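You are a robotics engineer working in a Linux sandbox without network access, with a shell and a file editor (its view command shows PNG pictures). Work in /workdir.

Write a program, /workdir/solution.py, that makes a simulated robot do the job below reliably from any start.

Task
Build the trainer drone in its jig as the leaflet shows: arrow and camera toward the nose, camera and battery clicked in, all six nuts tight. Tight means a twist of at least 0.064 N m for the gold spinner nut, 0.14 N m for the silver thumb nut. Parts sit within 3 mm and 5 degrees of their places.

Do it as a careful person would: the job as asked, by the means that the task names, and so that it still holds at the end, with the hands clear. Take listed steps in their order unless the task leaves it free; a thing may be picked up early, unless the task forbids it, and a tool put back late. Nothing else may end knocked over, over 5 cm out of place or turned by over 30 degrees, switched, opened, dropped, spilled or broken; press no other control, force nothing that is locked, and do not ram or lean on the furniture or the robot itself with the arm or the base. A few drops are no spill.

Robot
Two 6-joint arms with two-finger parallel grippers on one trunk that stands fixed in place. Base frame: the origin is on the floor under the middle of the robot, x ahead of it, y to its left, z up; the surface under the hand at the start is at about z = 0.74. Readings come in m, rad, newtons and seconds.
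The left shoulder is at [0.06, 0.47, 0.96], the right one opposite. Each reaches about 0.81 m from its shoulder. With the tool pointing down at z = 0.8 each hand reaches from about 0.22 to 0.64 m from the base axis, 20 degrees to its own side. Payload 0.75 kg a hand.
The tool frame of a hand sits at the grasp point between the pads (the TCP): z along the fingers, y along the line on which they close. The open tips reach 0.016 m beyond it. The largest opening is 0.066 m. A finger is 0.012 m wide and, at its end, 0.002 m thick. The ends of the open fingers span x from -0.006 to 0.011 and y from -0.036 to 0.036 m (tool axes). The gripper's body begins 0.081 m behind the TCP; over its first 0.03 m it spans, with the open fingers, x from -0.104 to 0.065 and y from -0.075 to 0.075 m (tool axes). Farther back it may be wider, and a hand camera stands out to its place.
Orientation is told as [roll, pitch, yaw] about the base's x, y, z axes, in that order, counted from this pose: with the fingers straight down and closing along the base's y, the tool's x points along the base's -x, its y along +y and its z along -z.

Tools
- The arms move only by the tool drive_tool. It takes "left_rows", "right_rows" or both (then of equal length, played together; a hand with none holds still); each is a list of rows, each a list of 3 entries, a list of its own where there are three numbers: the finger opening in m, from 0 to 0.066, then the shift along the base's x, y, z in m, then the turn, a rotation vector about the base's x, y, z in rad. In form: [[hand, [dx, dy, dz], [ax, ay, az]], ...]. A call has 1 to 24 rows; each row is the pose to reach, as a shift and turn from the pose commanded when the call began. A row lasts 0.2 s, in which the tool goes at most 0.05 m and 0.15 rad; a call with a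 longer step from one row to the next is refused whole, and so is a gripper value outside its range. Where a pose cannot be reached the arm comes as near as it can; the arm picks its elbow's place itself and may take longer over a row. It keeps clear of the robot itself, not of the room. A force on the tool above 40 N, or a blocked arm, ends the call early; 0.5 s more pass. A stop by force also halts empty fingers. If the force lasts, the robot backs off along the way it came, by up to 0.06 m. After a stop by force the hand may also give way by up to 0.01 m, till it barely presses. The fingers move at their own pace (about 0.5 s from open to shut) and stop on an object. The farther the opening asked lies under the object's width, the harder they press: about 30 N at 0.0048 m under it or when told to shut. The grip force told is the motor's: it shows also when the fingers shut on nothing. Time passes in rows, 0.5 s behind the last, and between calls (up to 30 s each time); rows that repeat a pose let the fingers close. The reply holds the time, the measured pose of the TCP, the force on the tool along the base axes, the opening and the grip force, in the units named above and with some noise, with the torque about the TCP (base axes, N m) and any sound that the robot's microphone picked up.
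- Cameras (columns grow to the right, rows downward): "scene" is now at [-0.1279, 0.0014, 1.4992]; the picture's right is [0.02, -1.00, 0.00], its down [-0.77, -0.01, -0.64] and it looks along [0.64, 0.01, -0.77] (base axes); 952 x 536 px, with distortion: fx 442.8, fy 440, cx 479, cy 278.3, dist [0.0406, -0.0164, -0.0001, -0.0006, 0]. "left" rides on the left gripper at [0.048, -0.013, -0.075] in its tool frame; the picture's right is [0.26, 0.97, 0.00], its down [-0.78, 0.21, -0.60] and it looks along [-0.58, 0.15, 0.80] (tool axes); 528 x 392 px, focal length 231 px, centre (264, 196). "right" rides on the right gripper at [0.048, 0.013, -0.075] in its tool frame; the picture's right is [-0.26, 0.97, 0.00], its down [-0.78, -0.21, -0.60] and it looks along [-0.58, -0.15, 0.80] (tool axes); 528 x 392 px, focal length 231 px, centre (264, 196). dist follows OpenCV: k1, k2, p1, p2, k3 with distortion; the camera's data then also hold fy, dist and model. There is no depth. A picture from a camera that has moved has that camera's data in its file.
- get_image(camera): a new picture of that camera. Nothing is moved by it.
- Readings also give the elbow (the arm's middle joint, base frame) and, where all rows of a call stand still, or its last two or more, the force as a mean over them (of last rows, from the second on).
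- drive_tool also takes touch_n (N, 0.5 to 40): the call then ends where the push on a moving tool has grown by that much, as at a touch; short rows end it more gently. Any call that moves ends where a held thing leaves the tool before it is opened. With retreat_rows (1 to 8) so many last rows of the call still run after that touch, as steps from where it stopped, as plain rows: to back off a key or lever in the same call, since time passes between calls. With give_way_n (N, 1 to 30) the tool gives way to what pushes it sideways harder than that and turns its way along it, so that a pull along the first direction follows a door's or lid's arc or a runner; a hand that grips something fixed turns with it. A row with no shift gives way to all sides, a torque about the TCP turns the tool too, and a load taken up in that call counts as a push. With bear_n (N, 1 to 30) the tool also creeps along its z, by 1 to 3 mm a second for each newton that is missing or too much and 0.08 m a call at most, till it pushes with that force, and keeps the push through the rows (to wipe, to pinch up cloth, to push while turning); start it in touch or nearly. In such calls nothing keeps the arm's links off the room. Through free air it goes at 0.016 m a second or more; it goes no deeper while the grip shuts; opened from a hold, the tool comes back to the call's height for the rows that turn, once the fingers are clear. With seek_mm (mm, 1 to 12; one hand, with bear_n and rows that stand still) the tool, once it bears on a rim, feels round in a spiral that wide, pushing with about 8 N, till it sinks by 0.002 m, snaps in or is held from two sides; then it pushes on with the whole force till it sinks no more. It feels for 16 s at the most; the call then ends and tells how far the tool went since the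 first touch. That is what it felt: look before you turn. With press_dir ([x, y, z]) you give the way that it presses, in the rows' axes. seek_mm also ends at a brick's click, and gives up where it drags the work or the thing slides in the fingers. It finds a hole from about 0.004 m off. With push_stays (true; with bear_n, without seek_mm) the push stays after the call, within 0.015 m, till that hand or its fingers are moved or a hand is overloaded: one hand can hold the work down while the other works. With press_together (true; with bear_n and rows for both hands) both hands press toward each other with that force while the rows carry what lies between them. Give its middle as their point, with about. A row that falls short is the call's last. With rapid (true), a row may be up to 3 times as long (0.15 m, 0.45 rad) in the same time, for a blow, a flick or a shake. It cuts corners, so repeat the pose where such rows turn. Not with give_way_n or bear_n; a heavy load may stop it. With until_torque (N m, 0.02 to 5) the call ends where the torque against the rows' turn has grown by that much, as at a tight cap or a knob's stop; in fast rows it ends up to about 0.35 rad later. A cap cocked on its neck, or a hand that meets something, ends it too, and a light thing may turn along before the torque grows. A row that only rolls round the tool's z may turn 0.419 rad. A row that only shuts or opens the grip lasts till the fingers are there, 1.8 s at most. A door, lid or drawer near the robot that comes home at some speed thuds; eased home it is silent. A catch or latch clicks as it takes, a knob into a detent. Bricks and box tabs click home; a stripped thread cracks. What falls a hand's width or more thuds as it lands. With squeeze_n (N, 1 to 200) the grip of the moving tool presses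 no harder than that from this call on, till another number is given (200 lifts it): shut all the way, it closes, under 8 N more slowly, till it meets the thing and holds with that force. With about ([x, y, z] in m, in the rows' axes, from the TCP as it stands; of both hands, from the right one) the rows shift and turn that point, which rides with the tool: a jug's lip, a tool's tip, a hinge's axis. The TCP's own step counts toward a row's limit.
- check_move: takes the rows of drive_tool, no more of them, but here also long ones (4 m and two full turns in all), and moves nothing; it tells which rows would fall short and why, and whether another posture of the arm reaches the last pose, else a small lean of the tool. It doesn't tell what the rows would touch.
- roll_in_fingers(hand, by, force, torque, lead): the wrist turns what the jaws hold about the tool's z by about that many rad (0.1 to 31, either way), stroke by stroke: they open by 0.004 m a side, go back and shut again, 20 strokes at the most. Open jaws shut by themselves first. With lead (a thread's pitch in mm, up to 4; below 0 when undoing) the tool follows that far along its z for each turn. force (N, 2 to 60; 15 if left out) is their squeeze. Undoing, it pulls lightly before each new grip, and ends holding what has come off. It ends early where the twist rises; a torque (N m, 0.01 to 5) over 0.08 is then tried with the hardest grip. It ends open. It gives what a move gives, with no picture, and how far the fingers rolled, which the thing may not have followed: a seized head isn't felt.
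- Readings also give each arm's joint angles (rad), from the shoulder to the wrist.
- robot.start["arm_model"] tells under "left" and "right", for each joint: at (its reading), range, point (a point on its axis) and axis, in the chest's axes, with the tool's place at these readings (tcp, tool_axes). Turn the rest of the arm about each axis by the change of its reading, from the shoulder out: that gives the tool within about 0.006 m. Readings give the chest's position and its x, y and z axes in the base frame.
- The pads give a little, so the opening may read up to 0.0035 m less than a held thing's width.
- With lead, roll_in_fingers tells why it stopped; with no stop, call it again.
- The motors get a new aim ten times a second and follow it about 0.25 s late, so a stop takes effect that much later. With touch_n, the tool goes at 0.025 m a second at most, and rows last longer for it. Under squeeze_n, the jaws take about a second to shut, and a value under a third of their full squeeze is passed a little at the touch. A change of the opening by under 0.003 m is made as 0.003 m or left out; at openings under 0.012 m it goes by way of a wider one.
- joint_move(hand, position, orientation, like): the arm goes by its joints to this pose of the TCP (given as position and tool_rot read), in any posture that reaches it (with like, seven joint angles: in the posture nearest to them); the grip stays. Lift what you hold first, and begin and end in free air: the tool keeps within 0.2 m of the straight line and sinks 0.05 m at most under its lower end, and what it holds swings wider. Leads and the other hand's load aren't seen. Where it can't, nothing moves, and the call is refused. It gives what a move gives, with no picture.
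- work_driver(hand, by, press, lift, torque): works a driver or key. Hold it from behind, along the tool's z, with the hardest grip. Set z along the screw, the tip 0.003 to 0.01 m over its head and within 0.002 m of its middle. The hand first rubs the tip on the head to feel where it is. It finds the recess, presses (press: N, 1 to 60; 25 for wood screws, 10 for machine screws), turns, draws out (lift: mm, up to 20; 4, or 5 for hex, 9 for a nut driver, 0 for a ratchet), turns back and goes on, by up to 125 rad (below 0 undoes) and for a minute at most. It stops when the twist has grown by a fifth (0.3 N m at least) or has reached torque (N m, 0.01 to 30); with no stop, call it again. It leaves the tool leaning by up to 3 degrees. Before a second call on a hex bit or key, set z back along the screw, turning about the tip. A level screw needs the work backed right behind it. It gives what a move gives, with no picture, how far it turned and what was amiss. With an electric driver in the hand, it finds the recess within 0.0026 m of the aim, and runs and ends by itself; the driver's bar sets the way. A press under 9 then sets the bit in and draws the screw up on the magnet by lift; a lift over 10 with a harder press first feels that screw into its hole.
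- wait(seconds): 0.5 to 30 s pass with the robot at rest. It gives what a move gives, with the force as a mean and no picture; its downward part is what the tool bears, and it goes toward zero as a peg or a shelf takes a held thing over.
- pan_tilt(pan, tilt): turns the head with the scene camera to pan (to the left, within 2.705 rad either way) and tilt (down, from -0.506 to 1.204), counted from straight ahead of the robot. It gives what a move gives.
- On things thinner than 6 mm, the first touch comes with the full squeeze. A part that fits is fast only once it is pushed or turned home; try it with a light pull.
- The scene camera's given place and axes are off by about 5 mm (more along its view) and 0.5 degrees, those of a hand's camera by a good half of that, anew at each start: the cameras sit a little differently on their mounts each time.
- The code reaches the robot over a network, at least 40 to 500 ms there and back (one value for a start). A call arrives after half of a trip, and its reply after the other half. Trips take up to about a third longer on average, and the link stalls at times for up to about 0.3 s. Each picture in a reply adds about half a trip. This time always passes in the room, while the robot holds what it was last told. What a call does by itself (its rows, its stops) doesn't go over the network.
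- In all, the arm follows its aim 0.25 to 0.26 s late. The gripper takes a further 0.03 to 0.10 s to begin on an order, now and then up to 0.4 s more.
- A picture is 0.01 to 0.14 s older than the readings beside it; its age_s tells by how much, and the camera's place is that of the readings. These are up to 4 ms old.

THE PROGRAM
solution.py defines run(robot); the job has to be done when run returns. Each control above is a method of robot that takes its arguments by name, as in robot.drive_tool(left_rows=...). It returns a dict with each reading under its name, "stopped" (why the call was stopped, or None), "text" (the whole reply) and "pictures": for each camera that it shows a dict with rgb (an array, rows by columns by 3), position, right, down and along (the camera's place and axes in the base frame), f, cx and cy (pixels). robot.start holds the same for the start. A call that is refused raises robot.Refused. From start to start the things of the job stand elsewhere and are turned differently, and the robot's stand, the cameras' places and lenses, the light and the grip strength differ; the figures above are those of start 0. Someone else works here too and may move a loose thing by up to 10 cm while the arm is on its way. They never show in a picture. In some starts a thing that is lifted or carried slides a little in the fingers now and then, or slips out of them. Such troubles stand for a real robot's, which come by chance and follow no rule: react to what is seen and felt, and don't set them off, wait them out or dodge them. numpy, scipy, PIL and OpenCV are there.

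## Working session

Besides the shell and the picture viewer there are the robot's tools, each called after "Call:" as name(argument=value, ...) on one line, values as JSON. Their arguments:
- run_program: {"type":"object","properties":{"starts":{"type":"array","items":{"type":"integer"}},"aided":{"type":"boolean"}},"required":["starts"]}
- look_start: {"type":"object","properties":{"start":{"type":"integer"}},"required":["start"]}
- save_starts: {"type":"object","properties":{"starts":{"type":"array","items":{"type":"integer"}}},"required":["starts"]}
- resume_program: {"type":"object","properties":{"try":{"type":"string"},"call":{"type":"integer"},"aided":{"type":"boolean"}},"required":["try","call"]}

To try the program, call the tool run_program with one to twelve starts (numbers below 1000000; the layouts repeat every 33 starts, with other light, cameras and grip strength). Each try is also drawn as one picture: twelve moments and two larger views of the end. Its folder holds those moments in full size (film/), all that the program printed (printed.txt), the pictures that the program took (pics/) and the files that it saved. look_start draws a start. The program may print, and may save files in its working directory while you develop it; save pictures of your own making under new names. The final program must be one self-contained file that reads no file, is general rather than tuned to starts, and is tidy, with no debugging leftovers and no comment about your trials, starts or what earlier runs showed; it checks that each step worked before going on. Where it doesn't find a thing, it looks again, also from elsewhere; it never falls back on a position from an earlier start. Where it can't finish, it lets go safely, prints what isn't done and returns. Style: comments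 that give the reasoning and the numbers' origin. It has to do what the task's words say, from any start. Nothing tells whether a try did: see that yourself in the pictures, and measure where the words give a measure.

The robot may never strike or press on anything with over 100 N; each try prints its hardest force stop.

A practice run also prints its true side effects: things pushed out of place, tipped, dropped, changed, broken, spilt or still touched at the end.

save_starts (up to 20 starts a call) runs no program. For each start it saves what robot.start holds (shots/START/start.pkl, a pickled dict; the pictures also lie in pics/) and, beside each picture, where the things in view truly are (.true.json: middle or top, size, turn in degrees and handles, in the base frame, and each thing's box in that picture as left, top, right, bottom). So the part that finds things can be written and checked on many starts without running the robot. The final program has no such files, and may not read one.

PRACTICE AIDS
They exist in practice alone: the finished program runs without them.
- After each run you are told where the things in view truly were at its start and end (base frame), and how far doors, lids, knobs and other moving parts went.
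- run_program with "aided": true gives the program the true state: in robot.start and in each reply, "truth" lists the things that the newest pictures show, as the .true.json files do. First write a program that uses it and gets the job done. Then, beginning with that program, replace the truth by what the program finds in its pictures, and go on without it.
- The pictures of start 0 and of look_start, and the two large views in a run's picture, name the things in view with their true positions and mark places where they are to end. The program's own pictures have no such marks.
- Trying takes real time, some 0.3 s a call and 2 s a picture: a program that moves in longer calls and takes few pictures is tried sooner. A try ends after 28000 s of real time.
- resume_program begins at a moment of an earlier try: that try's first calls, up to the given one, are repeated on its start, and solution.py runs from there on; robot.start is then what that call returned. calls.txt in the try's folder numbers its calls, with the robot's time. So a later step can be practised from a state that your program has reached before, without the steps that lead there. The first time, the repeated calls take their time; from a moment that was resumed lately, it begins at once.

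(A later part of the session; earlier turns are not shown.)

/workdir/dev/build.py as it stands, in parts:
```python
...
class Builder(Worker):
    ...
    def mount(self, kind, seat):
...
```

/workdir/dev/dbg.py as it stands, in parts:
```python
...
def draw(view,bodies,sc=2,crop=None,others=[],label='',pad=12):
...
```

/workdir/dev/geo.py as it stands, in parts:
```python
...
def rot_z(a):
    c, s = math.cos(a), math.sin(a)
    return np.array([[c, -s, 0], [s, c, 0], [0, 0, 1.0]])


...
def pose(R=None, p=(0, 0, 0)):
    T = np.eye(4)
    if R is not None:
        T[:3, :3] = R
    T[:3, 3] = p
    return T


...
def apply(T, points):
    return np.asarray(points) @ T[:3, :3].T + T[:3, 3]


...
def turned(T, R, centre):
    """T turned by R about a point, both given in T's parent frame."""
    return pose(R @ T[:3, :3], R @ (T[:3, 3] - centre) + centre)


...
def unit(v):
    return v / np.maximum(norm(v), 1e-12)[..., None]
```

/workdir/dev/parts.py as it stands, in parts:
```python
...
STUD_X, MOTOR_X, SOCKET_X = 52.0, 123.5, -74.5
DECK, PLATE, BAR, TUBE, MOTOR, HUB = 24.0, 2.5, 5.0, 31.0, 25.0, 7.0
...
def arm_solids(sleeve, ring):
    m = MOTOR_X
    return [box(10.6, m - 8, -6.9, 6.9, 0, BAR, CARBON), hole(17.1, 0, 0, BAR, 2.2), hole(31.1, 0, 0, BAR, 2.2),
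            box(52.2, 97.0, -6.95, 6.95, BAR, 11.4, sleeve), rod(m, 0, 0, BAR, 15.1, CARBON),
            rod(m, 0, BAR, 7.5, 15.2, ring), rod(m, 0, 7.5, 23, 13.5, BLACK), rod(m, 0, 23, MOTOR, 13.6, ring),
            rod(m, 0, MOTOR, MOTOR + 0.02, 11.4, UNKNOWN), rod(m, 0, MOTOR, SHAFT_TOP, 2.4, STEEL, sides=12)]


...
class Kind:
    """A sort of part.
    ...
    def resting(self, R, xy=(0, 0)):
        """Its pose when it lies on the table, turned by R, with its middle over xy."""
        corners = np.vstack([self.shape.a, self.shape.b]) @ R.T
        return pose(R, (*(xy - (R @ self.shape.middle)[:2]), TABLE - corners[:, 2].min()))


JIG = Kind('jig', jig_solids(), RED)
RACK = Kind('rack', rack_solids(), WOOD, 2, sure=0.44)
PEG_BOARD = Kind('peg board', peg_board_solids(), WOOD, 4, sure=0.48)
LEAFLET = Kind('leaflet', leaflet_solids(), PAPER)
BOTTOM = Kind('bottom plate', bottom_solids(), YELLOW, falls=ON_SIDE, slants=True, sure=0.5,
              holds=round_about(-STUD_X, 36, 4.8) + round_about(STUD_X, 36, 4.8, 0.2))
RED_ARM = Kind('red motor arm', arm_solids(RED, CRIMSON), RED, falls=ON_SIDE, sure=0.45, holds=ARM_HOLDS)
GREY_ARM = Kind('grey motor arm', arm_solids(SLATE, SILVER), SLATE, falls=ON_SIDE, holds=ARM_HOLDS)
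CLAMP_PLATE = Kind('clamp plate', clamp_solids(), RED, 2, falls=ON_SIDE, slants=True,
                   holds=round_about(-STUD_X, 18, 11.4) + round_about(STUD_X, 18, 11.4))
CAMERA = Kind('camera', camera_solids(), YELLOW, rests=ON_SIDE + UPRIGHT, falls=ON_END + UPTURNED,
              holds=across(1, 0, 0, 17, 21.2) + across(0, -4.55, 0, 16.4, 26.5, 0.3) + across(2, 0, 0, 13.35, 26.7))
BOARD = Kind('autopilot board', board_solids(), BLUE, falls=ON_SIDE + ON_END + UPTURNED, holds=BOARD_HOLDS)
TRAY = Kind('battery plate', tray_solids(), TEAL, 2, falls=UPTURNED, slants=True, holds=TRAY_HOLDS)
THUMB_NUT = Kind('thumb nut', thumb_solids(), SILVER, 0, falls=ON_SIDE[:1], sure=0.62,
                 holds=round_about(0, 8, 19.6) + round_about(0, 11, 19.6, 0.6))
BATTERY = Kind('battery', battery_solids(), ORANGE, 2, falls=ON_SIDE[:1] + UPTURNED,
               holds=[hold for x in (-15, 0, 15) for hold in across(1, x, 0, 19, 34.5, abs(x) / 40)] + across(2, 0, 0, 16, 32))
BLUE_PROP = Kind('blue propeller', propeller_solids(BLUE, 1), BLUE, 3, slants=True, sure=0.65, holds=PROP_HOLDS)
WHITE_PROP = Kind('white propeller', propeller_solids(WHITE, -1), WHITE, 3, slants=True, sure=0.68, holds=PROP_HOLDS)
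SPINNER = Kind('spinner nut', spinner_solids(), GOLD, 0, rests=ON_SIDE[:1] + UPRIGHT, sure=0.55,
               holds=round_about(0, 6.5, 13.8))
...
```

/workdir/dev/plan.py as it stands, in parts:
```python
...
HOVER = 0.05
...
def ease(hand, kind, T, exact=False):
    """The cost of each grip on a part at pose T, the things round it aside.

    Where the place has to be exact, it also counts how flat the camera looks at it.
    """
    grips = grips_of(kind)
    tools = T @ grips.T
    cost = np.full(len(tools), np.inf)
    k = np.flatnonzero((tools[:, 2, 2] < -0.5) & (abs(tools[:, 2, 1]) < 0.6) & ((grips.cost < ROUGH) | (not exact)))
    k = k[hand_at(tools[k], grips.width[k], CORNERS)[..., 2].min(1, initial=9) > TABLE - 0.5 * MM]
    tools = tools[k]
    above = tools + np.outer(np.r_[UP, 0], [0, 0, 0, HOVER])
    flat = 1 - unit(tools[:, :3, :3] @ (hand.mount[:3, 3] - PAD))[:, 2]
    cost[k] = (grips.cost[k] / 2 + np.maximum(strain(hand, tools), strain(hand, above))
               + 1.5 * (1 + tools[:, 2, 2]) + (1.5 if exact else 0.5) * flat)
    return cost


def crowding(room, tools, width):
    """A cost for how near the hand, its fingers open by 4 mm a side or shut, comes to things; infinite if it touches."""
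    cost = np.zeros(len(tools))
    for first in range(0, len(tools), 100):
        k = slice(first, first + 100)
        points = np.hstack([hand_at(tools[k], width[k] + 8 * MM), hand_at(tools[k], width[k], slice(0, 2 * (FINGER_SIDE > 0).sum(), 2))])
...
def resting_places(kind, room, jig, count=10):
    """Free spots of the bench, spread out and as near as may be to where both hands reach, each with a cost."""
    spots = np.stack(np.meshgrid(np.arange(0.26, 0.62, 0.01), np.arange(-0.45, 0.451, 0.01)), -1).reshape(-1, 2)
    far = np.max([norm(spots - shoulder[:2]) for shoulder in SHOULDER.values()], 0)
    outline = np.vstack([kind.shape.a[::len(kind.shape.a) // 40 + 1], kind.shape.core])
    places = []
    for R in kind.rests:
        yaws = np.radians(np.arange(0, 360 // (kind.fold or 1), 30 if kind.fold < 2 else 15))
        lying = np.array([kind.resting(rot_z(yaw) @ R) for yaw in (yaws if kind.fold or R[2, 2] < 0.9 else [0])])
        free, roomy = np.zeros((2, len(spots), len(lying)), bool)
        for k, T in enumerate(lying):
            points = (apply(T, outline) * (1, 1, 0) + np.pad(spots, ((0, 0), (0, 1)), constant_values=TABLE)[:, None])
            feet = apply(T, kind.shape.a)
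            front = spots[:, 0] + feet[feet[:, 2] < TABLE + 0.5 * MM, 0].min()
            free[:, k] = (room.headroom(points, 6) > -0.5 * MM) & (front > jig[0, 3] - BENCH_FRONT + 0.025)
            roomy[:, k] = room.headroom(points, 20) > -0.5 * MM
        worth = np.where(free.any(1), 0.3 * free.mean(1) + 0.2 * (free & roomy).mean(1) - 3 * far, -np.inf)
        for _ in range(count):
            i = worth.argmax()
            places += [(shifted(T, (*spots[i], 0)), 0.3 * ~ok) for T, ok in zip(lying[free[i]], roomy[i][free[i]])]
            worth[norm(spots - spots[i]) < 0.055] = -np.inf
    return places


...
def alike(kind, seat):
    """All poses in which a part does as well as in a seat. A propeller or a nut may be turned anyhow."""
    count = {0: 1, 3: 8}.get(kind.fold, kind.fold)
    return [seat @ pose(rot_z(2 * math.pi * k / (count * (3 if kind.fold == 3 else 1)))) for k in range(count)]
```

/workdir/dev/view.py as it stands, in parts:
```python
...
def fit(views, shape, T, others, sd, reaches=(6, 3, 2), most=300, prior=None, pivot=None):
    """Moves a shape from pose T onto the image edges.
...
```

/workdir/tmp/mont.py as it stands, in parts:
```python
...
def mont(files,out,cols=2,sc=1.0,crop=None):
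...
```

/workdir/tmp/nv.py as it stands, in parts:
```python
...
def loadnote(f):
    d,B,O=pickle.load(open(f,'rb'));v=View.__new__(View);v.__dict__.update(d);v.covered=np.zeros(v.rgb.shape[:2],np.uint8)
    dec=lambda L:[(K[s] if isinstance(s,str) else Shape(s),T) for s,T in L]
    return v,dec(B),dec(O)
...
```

```bash
cd /workdir; cat runs/012_start0/out.txt; head -3 runs/012_start0/calls.txt; tail -1 runs/012_start0/calls.txt; python tmp/nv.py 012 3 0.8 sight
```

```text
 201 MARK step clock 0 cpu 1
 205 inspect red motor arm [-0.0 -0.1 0.3 | -1.4 -4.3 -0.3] 0.57 -4.29
 205 move red motor arm left 0.82 True [502.0 -49.2 766.5 | 0.0 0.0 134.5]
 212 inspect red motor arm [0.9 -1.9 0.8 | 2.0 5.2 1.1] 0.49 0.44
 215 refit red motor arm [-2.2 0.9 -0.5 | -0.0 -0.1 -1.1] 0.65 797.55
 216   settle [-0.082  0.443  0.826] [ 1.397 -5.078  7.048 -5.503 -3.482  6.387]
 218 refit red motor arm [0.0 -0.2 -0.7 | 0.0 0.1 0.0] 0.57 1943.11
 218   settle [ 0.514 -0.638  1.707] [ 0.565 -1.907 -1.612 -2.664  0.028  2.707]
 219   settle [-0.776  0.747 -1.731] [ 0.202 -0.277  6.169  1.251 -3.398  2.342]
 220   settle [ 0.051 -0.226  0.394] [ 0.267 -1.717  2.534 -0.25  -3.039 -4.416]
 220 grasp miss [0.3 -0.0 -0.3 | 0.1 0.1 0.3]
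 221 closed 26.60 of 27.00 [0.1 0.2 -0.1 | 0.0 0.0 -0.2]
 223 in hand [0.7 -0.8 -1.5 | -2.3 -2.9 0.8] 0.51 980.10 26.60
 223 MARK held clock 498 cpu 3
 227 in hand [-0.1 -0.2 -0.2 | -0.3 -1.3 0.3] 0.49 885.24 26.60
 227 sight [-1.4 -0.7 -0.1 | -0.3 0.3 -0.1] 0.61 1832.34 host [0.1 -0.0 -0.1 | 0.0 -0.1 0.3] 0.48 791.71
 229 in hand [-0.2 0.0 0.0 | -0.6 -1.2 -0.0] 0.51 888.63 26.60
 229 sight [-1.7 -1.1 -0.1 | -0.3 0.3 -0.0] 0.57 1908.53 host [0.1 -0.2 -0.1 | -0.0 -0.1 0.2] 0.43 878.55
 229   settle [-1.417  0.643 -3.625] [ -6.464   5.499 -18.116  50.349  25.863 -41.275]
 230   settle [-0.335  1.516 -3.644] [-0.35   4.402  2.666 -2.503 -1.837  3.606]
 231   settle [-0.244  1.437 -2.49 ] [0.119 2.849 0.509 0.566 2.303 4.561]
 232   settle [-0.024  0.719 -0.052] [-1.52  -1.682  2.53   1.528 -0.577 -4.606]
 233   settle [-0.632  0.934 -1.341] [-1.769 -0.577  3.46   7.26  -1.813 -5.422]
 234   settle [0.727 0.992 0.136] [-1.453 -0.505 -1.295  0.913  4.132 -1.781]
 234 above [0.2 -1.2 7.6 | -0.1 -0.1 0.1] [ 2.5 -2.2 -0.5]
 235 down [-2.1 -0.0 3.6 | -0.1 0.6 -0.1] [-2.   4.  -0.7]
 236 in hand [0.2 -0.1 -0.1 | 0.2 0.9 -0.1] 0.47 868.00 26.60
 236 sight [-1.7 -1.3 -0.3 | -0.2 0.2 -0.0] 0.58 1974.65 host [0.1 -0.2 -0.1 | -0.0 -0.1 0.2] 0.43 916.36
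 236 seen [-2.4 -0.5 5.7 | -0.4 1.4 0.0] [-2.   4.  -0.7]
 238 in hand [-0.2 0.0 -0.1 | -0.1 -0.7 0.0] 0.49 866.59 26.60
 238 sight [-1.7 -1.1 -0.2 | -0.1 0.2 -0.0] 0.58 1944.00 host [0.1 -0.2 -0.1 | -0.0 -0.1 0.1] 0.44 891.93
 238   settle [ 0.139 -0.319 -2.214] [ -3.633   5.913 -11.829  22.086  10.784 -20.507]
 239   settle [ 1.184  0.123 -0.129] [-0.546  2.482 -3.819 -2.015  1.827  3.424]
 240   settle [-0.113  1.323 -1.344] [-1.315  0.326  1.27   4.587  1.68  -1.169]
 241   settle [-0.134 -0.572  0.948] [ 1.947 -0.907  0.592 -2.122 -1.855  8.776]
 242   settle [-0.354  1.725 -2.461] [-0.158  2.65  -2.072  5.129  7.79   1.103]
 243   settle [ 0.745 -0.755  1.695] [-0.37  -1.346 -0.339 -2.158 -2.912  0.904]
 243 above [-1.1 0.0 9.2 | -0.0 0.3 -0.1] [ 2.4 -1.5 -2.2]
 244 down [-2.6 -0.1 4.2 | 0.0 0.7 0.1] [-1.   3.   0.1]
 245 in hand [0.1 -0.0 -0.1 | 0.1 -0.3 0.1] 0.50 877.60 26.60
 245 sight [-1.6 -1.3 0.1 | -0.1 0.3 -0.0] 0.57 1970.81 host [0.1 -0.2 -0.1 | -0.0 -0.1 0.2] 0.44 900.16
 245 seen [-2.3 0.0 3.3 | -0.1 0.4 0.0] [-1.   3.   0.1]
 247 in hand [-0.2 0.1 0.2 | -0.2 -0.2 -0.2] 0.52 886.48 26.60
 247 sight [-1.4 -1.4 0.0 | -0.2 0.2 -0.0] 0.57 1979.43 host [0.2 -0.2 -0.1 | -0.0 -0.1 0.2] 0.42 910.34
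 247   settle [-0.704  1.33  -0.905] [-1.243 -2.225  5.648  8.617 -3.25   1.461]
 248   settle [-1.273  0.376 -0.297] [ 1.113 -2.266  4.359  2.024 -1.088  1.366]
 249   settle [-0.262  0.737 -0.481] [ 1.007 -0.359  2.173 -2.48   0.202  6.705]
 250   settle [-0.551 -0.263  0.075] [ 0.6   -0.199 -2.032  5.223  3.651 -2.499]
 251   settle [-0.433 -0.422  0.435] [ 0.896 -0.618 -0.984  2.633  1.598 -0.002]
 252   settle [0.638 0.384 0.515] [-1.855 -1.349  1.884  2.497 -3.442 -0.172]
 252 above [-0.2 -0.7 8.0 | 0.2 0.1 0.1] [ 1.   0.  -2.5]
 253 down [-1.6 0.5 3.2 | -0.0 0.5 -0.1] [ 7.5 -9.9 -0.2]
 254 in hand [0.2 -0.0 -0.0 | 0.1 0.1 0.0] 0.52 884.20 26.60
 254 sight [-1.6 -1.5 -0.0 | -0.1 0.2 -0.0] 0.57 2055.80 host [0.1 -0.2 -0.1 | -0.0 -0.1 0.2] 0.43 905.13
 254 seen [-1.9 0.3 3.5 | -0.1 0.5 -0.1] [ 7.5 -9.9 -0.2]
 261 refit red motor arm [2.0 0.4 3.7 | -0.1 -2.3 1.0] 0.37 1554.91
 261 PLACED red motor arm [-1.5 -1.8 5.5 | -1.6 2.2 1.0] 0.37
 261 MARK step clock 569 cpu 4
 267 inspect red motor arm [-0.3 0.5 0.9 | 0.3 -0.1 0.3] 0.53 -2.50
 267 move red motor arm right 0.28 True [502.0 -49.2 766.5 | -0.0 -0.0 -135.5]
 270 refit red motor arm [0.3 -1.8 -0.5 | -0.3 -0.3 1.1] 0.08 921.04
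Traceback (most recent call last):
  File "/workdir/dev/x3.py", line 12, in run
    (then or Builder.build)(b)
    ~~~~~~~~~~~~~~~~~~~~~~~^^^
  File "/workdir/dev/build.py", line 105, in build
    self.mount(kind, seat)
    ~~~~~~~~~~^^^^^^^^^^^^
  File "/workdir/dev/build.py", line 96, in mount
    self.take(move.hand, part, move.grip)
    ~~~~~~~~~^^^^^^^^^^^^^^^^^^^^^^^^^^^^
  File "/workdir/dev/work.py", line 98, in take
    raise Trouble(f'the {kind.name} is no longer where it was')
hand.Trouble: the red motor arm is no longer where it was

1 1.9 s joint_move
2 3.7 s joint_move
3 4.9 s pan_tilt
270 594.5 s get_image
7
```

View /workdir/tmp/m.png

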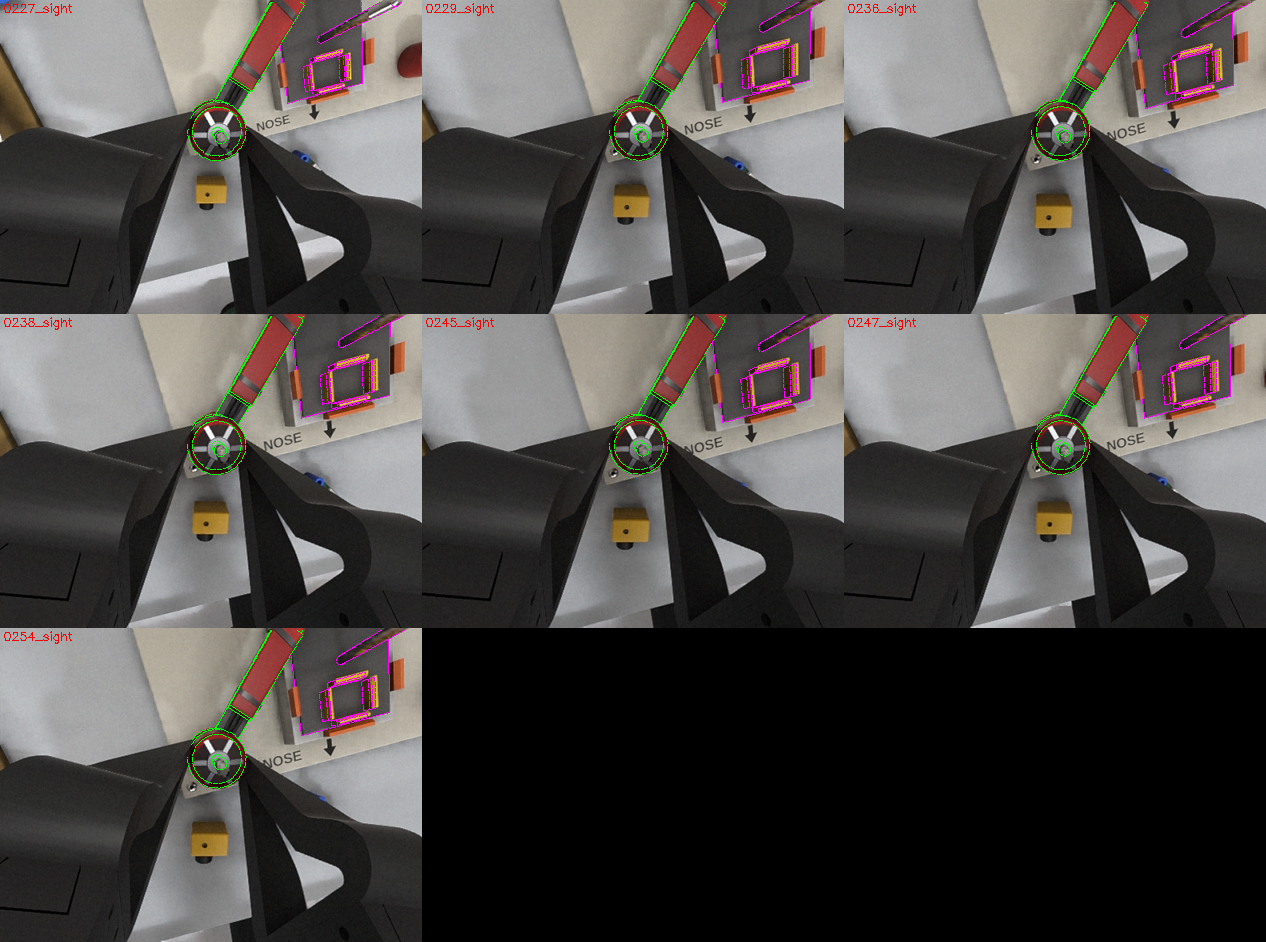

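```bash
cd /workdir; ls runs/012_start0/notes runs/011_start0/notes | tr '\n' ' '; cat > tmp/u1.py <<'E'
from nv import *
ims=[]
for f,crop in (('runs/012_start0/notes/0218*',(190,0,400,210)),('runs/011_start0/notes/0123*',(130,0,400,270))):
    v,B,O=loadnote(glob.glob(f)[0]);ims+=[draw(v,[],620,crop),draw(v,B,620,crop,O)]
mont(ims,'tmp/m.png',2)
E
python tmp/u1.py
```

```text
runs/011_start0/notes: 0078_0001_inspect-bottom-plate.pkl 0078_0002_inspect-bottom-plate.pkl 0081_0003_refit-bottom-plate.pkl 0086_0004_refit-bottom-plate.pkl 0089_0005_held-bottom-plate.pkl 0093_0006_held-bottom-plate.pkl 0093_0007_sight.pkl 0095_0008_held-bottom-plate.pkl 0095_0009_sight.pkl 0102_0010_held-bottom-plate.pkl 0102_0011_sight.pkl 0109_0012_refit-bottom-plate.pkl 0113_0013_inspect-grey-motor-arm.pkl 0113_0014_inspect-grey-motor-arm.pkl 0115_0015_refit-grey-motor-arm.pkl 0118_0016_refit-grey-motor-arm.pkl 0123_0017_held-grey-motor-arm.pkl 0126_0018_held-grey-motor-arm.pkl 0136_0019_inspect-grey-motor-arm.pkl 0136_0020_inspect-grey-motor-arm.pkl 0138_0021_refit-grey-motor-arm.pkl 0143_0022_refit-grey-motor-arm.pkl 0146_0023_held-grey-motor-arm.pkl 0149_0024_held-grey-motor-arm.pkl 0149_0025_sight.pkl 0151_0026_held-grey-motor-arm.pkl 0151_0027_sight.pkl 0158_0028_held-grey-motor-arm.pkl 0158_0029_sight.pkl 0165_0030_refit-grey-motor-arm.pkl 0171_0031_inspect-grey-motor-arm.pkl 0171_0032_inspect-grey-motor-arm.pkl 0173_0033_refit-grey-motor-arm.pkl 0177_0034_refit-grey-motor-arm.pkl 0181_0035_held-grey-motor-arm.pkl 0185_0036_held-grey-motor-arm.pkl 0185_0037_sight.pkl 0187_0038_held-grey-motor-arm.pkl 0187_0039_sight.pkl 0194_0040_held-grey-motor-arm.pkl 0194_0041_sight.pkl 0201_0042_refit-grey-motor-arm.pkl  runs/012_start0/notes: 0205_0001_inspect-red-motor-arm.pkl 0205_0002_inspect-red-motor-arm.pkl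 0212_0003_inspect-red-motor-arm.pkl 0212_0004_inspect-red-motor-arm.pkl 0215_0005_refit-red-motor-arm.pkl 0218_0006_refit-red-motor-arm.pkl 0223_0007_held-red-motor-arm.pkl 0227_0008_held-red-motor-arm.pkl 0227_0009_sight.pkl 0229_0010_held-red-motor-arm.pkl 0229_0011_sight.pkl 0236_0012_held-red-motor-arm.pkl 0236_0013_sight.pkl 0238_0014_held-red-motor-arm.pkl 0238_0015_sight.pkl 0245_0016_held-red-motor-arm.pkl 0245_0017_sight.pkl 0247_0018_held-red-motor-arm.pkl 0247_0019_sight.pkl 0254_0020_held-red-motor-arm.pkl 0254_0021_sight.pkl 0261_0022_refit-red-motor-arm.pkl 0267_0023_inspect-red-motor-arm.pkl 0267_0024_inspect-red-motor-arm.pkl 0270_0025_refit-red-motor-arm.pkl 
```

View /workdir/tmp/m.png

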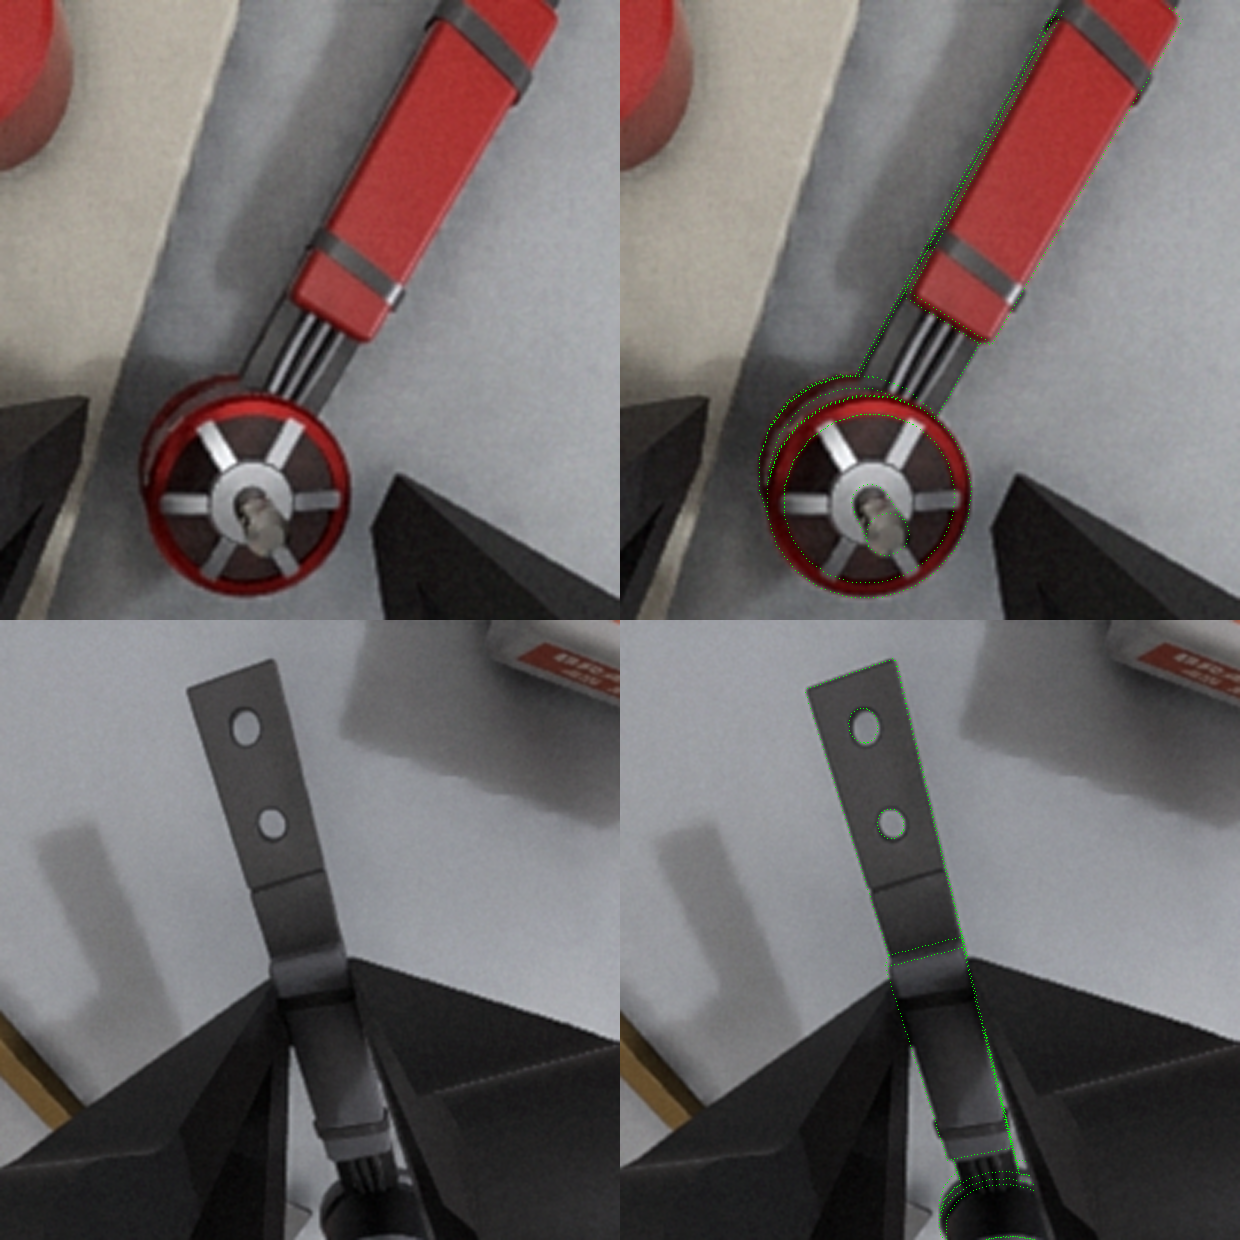

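```bash
cd /workdir; python - <<'E'
s=open('dev/parts.py').read()
s=s.replace('''            box(52.2, 97.0, -6.95, 6.95, BAR, 11.4, sleeve), rod(m, 0, 0, BAR, 15.1, CARBON),''','''            box(52.2, 97.0, -6.95, 6.95, BAR, 11.4, sleeve), rod(m, 0, 0, BAR, 15.1, CARBON),''')
s+='''# How each kind goes in: the part that locates it (None: the nearest motor), how far above its seat it first meets
# pins or walls, and the points on it that do so (mm).
for kinds, host, entry, mates in (
        ([BOTTOM], JIG, 6, [(-88, 0, PLATE), (64, 0, PLATE)]), ([RED_ARM, GREY_ARM], BOTTOM, 4.5, [(17.1, 0, BAR), (31.1, 0, BAR)]),
        ([CLAMP_PLATE], BOTTOM, 46.5, [(-STUD_X, 0, TUBE), (STUD_X, 0, TUBE)]), ([CAMERA], BOTTOM, 5.5, [(0, 0, 26.7)]),
        ([BOARD], CLAMP_PLATE, 9.5, [(15.25, 15.25, 16.3), (-15.25, -15.25, 16.3)]), ([BATTERY], TRAY, 7.5, [(0, 0, 32)]),
        ([TRAY], BOTTOM, 15.5, [(-STUD_X, 0, PLATE), (STUD_X, 0, PLATE)]), ([THUMB_NUT], BOTTOM, 13, [(0, 0, 13)]),
        ([BLUE_PROP, WHITE_PROP], None, 16, [(0, 0, HUB)]), ([SPINNER], None, 9, [(0, 0, 19.8)])):
    for kind in kinds:
        kind.host, kind.entry, kind.mates = host, entry * MM, np.array(mates) * MM
'''
s=s.replace('''

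JIG = Kind('jig',''','''
    def levelled(self, T):
        """The nearest pose to T in which it lies flat in one of its ways, and by how much T is tilted from that."""
        ups = [T[:3, :3] @ R[2] for R in self.rests + self.falls]
        if not self.fold:
            ups = [T[:3, 2], unit(UP - T[2, 2] * T[:3, 2])]
        up = max(ups, key=lambda up: up[2])
        tilt = math.acos(min(1.0, up[2]))
        return turned(T, rot(unit(np.cross(up, UP)) * tilt), apply(T, self.shape.middle)), tilt


JIG = Kind('jig',''',1).replace("min()))\n\n\n    def levelled","min()))\n\n    def levelled")
open('dev/parts.py','w').write(s)

s=open('dev/plan.py').read()
s=s.replace('''    Where the place has to be exact, it also counts how flat the camera looks at it.
''','''    Where the place has to be exact, it also counts how flat the camera looks at it, and whether the camera shows
    the points that have to fit.
''')
s=s.replace('''    above = tools + np.outer(np.r_[UP, 0], [0, 0, 0, HOVER])
''','''    above = tools + np.outer(np.r_[UP, 0], [0, 0, 0, max(HOVER, exact * (kind.entry + 0.015))])
''')
s=s.replace('''(1.5 if exact else 0.5) * flat)
    return cost
''','''(1.5 if exact else 0.5) * flat)
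    if exact:
        seen = ((kind.mates - grips.T[k, None, :3, 3]) @ grips.T[k, :3, :3] - hand.mount[:3, 3]) @ hand.mount[:3, :3]
        u, v = (seen[..., axis] / np.maximum(seen[..., 2], MM) * 231 for axis in (0, 1))
        # The shut fingers fill the picture from 35 px above its middle down, but for the gap between them.
        hidden = (abs(u) > 250) | (v < -185) | ((v > -35 + 0.3 * abs(u)) & (abs(u) > 20))
        cost[k] += 1.2 * hidden.mean(1)
    return cost
''')
s=s.replace('''        yaws = np.radians(np.arange(0, 360 // (kind.fold or 1), 30 if kind.fold < 2 else 15))
        lying = np.array([kind.resting(rot_z(yaw) @ R) for yaw in (yaws if kind.fold or R[2, 2] < 0.9 else [0])])
''','''        lying = np.array([kind.resting(rot_z(yaw) @ R) for yaw in np.radians(np.arange(0, 360, 30 if kind.fold < 2 else 15))])
''')
s=s.replace('''    count = {0: 1, 3: 8}.get(kind.fold, kind.fold)
    return [seat @ pose(rot_z(2 * math.pi * k / (count * (3 if kind.fold == 3 else 1)))) for k in range(count)]''','''    count = kind.fold if kind.fold in (1, 2) else 24
    return [seat @ pose(rot_z(2 * math.pi * k / count)) for k in range(count)]''')
open('dev/plan.py','w').write(s)
E
grep -n "levelled" -B3 -A8 dev/parts.py | head -30; time python tmp/t30.py runs/010_start0 runs/010_start2
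```

```text
175-        corners = np.vstack([self.shape.a, self.shape.b]) @ R.T
176-        return pose(R, (*(xy - (R @ self.shape.middle)[:2]), TABLE - corners[:, 2].min()))
177-
178:    def levelled(self, T):
179-        """The nearest pose to T in which it lies flat in one of its ways, and by how much T is tilted from that."""
180-        ups = [T[:3, :3] @ R[2] for R in self.rests + self.falls]
181-        if not self.fold:
182-            ups = [T[:3, 2], unit(UP - T[2, 2] * T[:3, 2])]
183-        up = max(ups, key=lambda up: up[2])
184-        tilt = math.acos(min(1.0, up[2]))
185-        return turned(T, rot(unit(np.cross(up, UP)) * tilt), apply(T, self.shape.middle)), tilt
186-
1975 [1279, 1168, 768, 255, 255, 294, 706, 706, 1368, 360, 636, 1272] 6.935229539871216
runs/010_start0 [ 0.502 -0.049] 7 botto0 grey 1 grey 0 red m0 red m0 clamp0 camer1 autop0 batte0 thumb0 thumb0 batte0 blue :l2.1(-31 -30) white:l1.8(-13 -12)r1.0(-12 -12) white:l1.3(-8 -6) blue :l2.2(-35 -36) spinn1 spinn1 spinn0 spinn0
runs/010_start2 [ 0.505 -0.097] 10 botto0 grey 1 grey 0 red m0 red m0 clamp0 camer1 autop1 batte0 thumb0 thumb0 batte0 blue :l2.7(-37 -36) white:l1.5(-7 -6)r0.8(-12 -12) white:l1.3(-12 -12) blue :l1.8(-7 -6)r0.8(-12 -12) spinn:l3.1(-25 60) spinn1 spinn0 spinn0
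real	0m24.645s
user	0m29.025s
sys	0m0.192s
```

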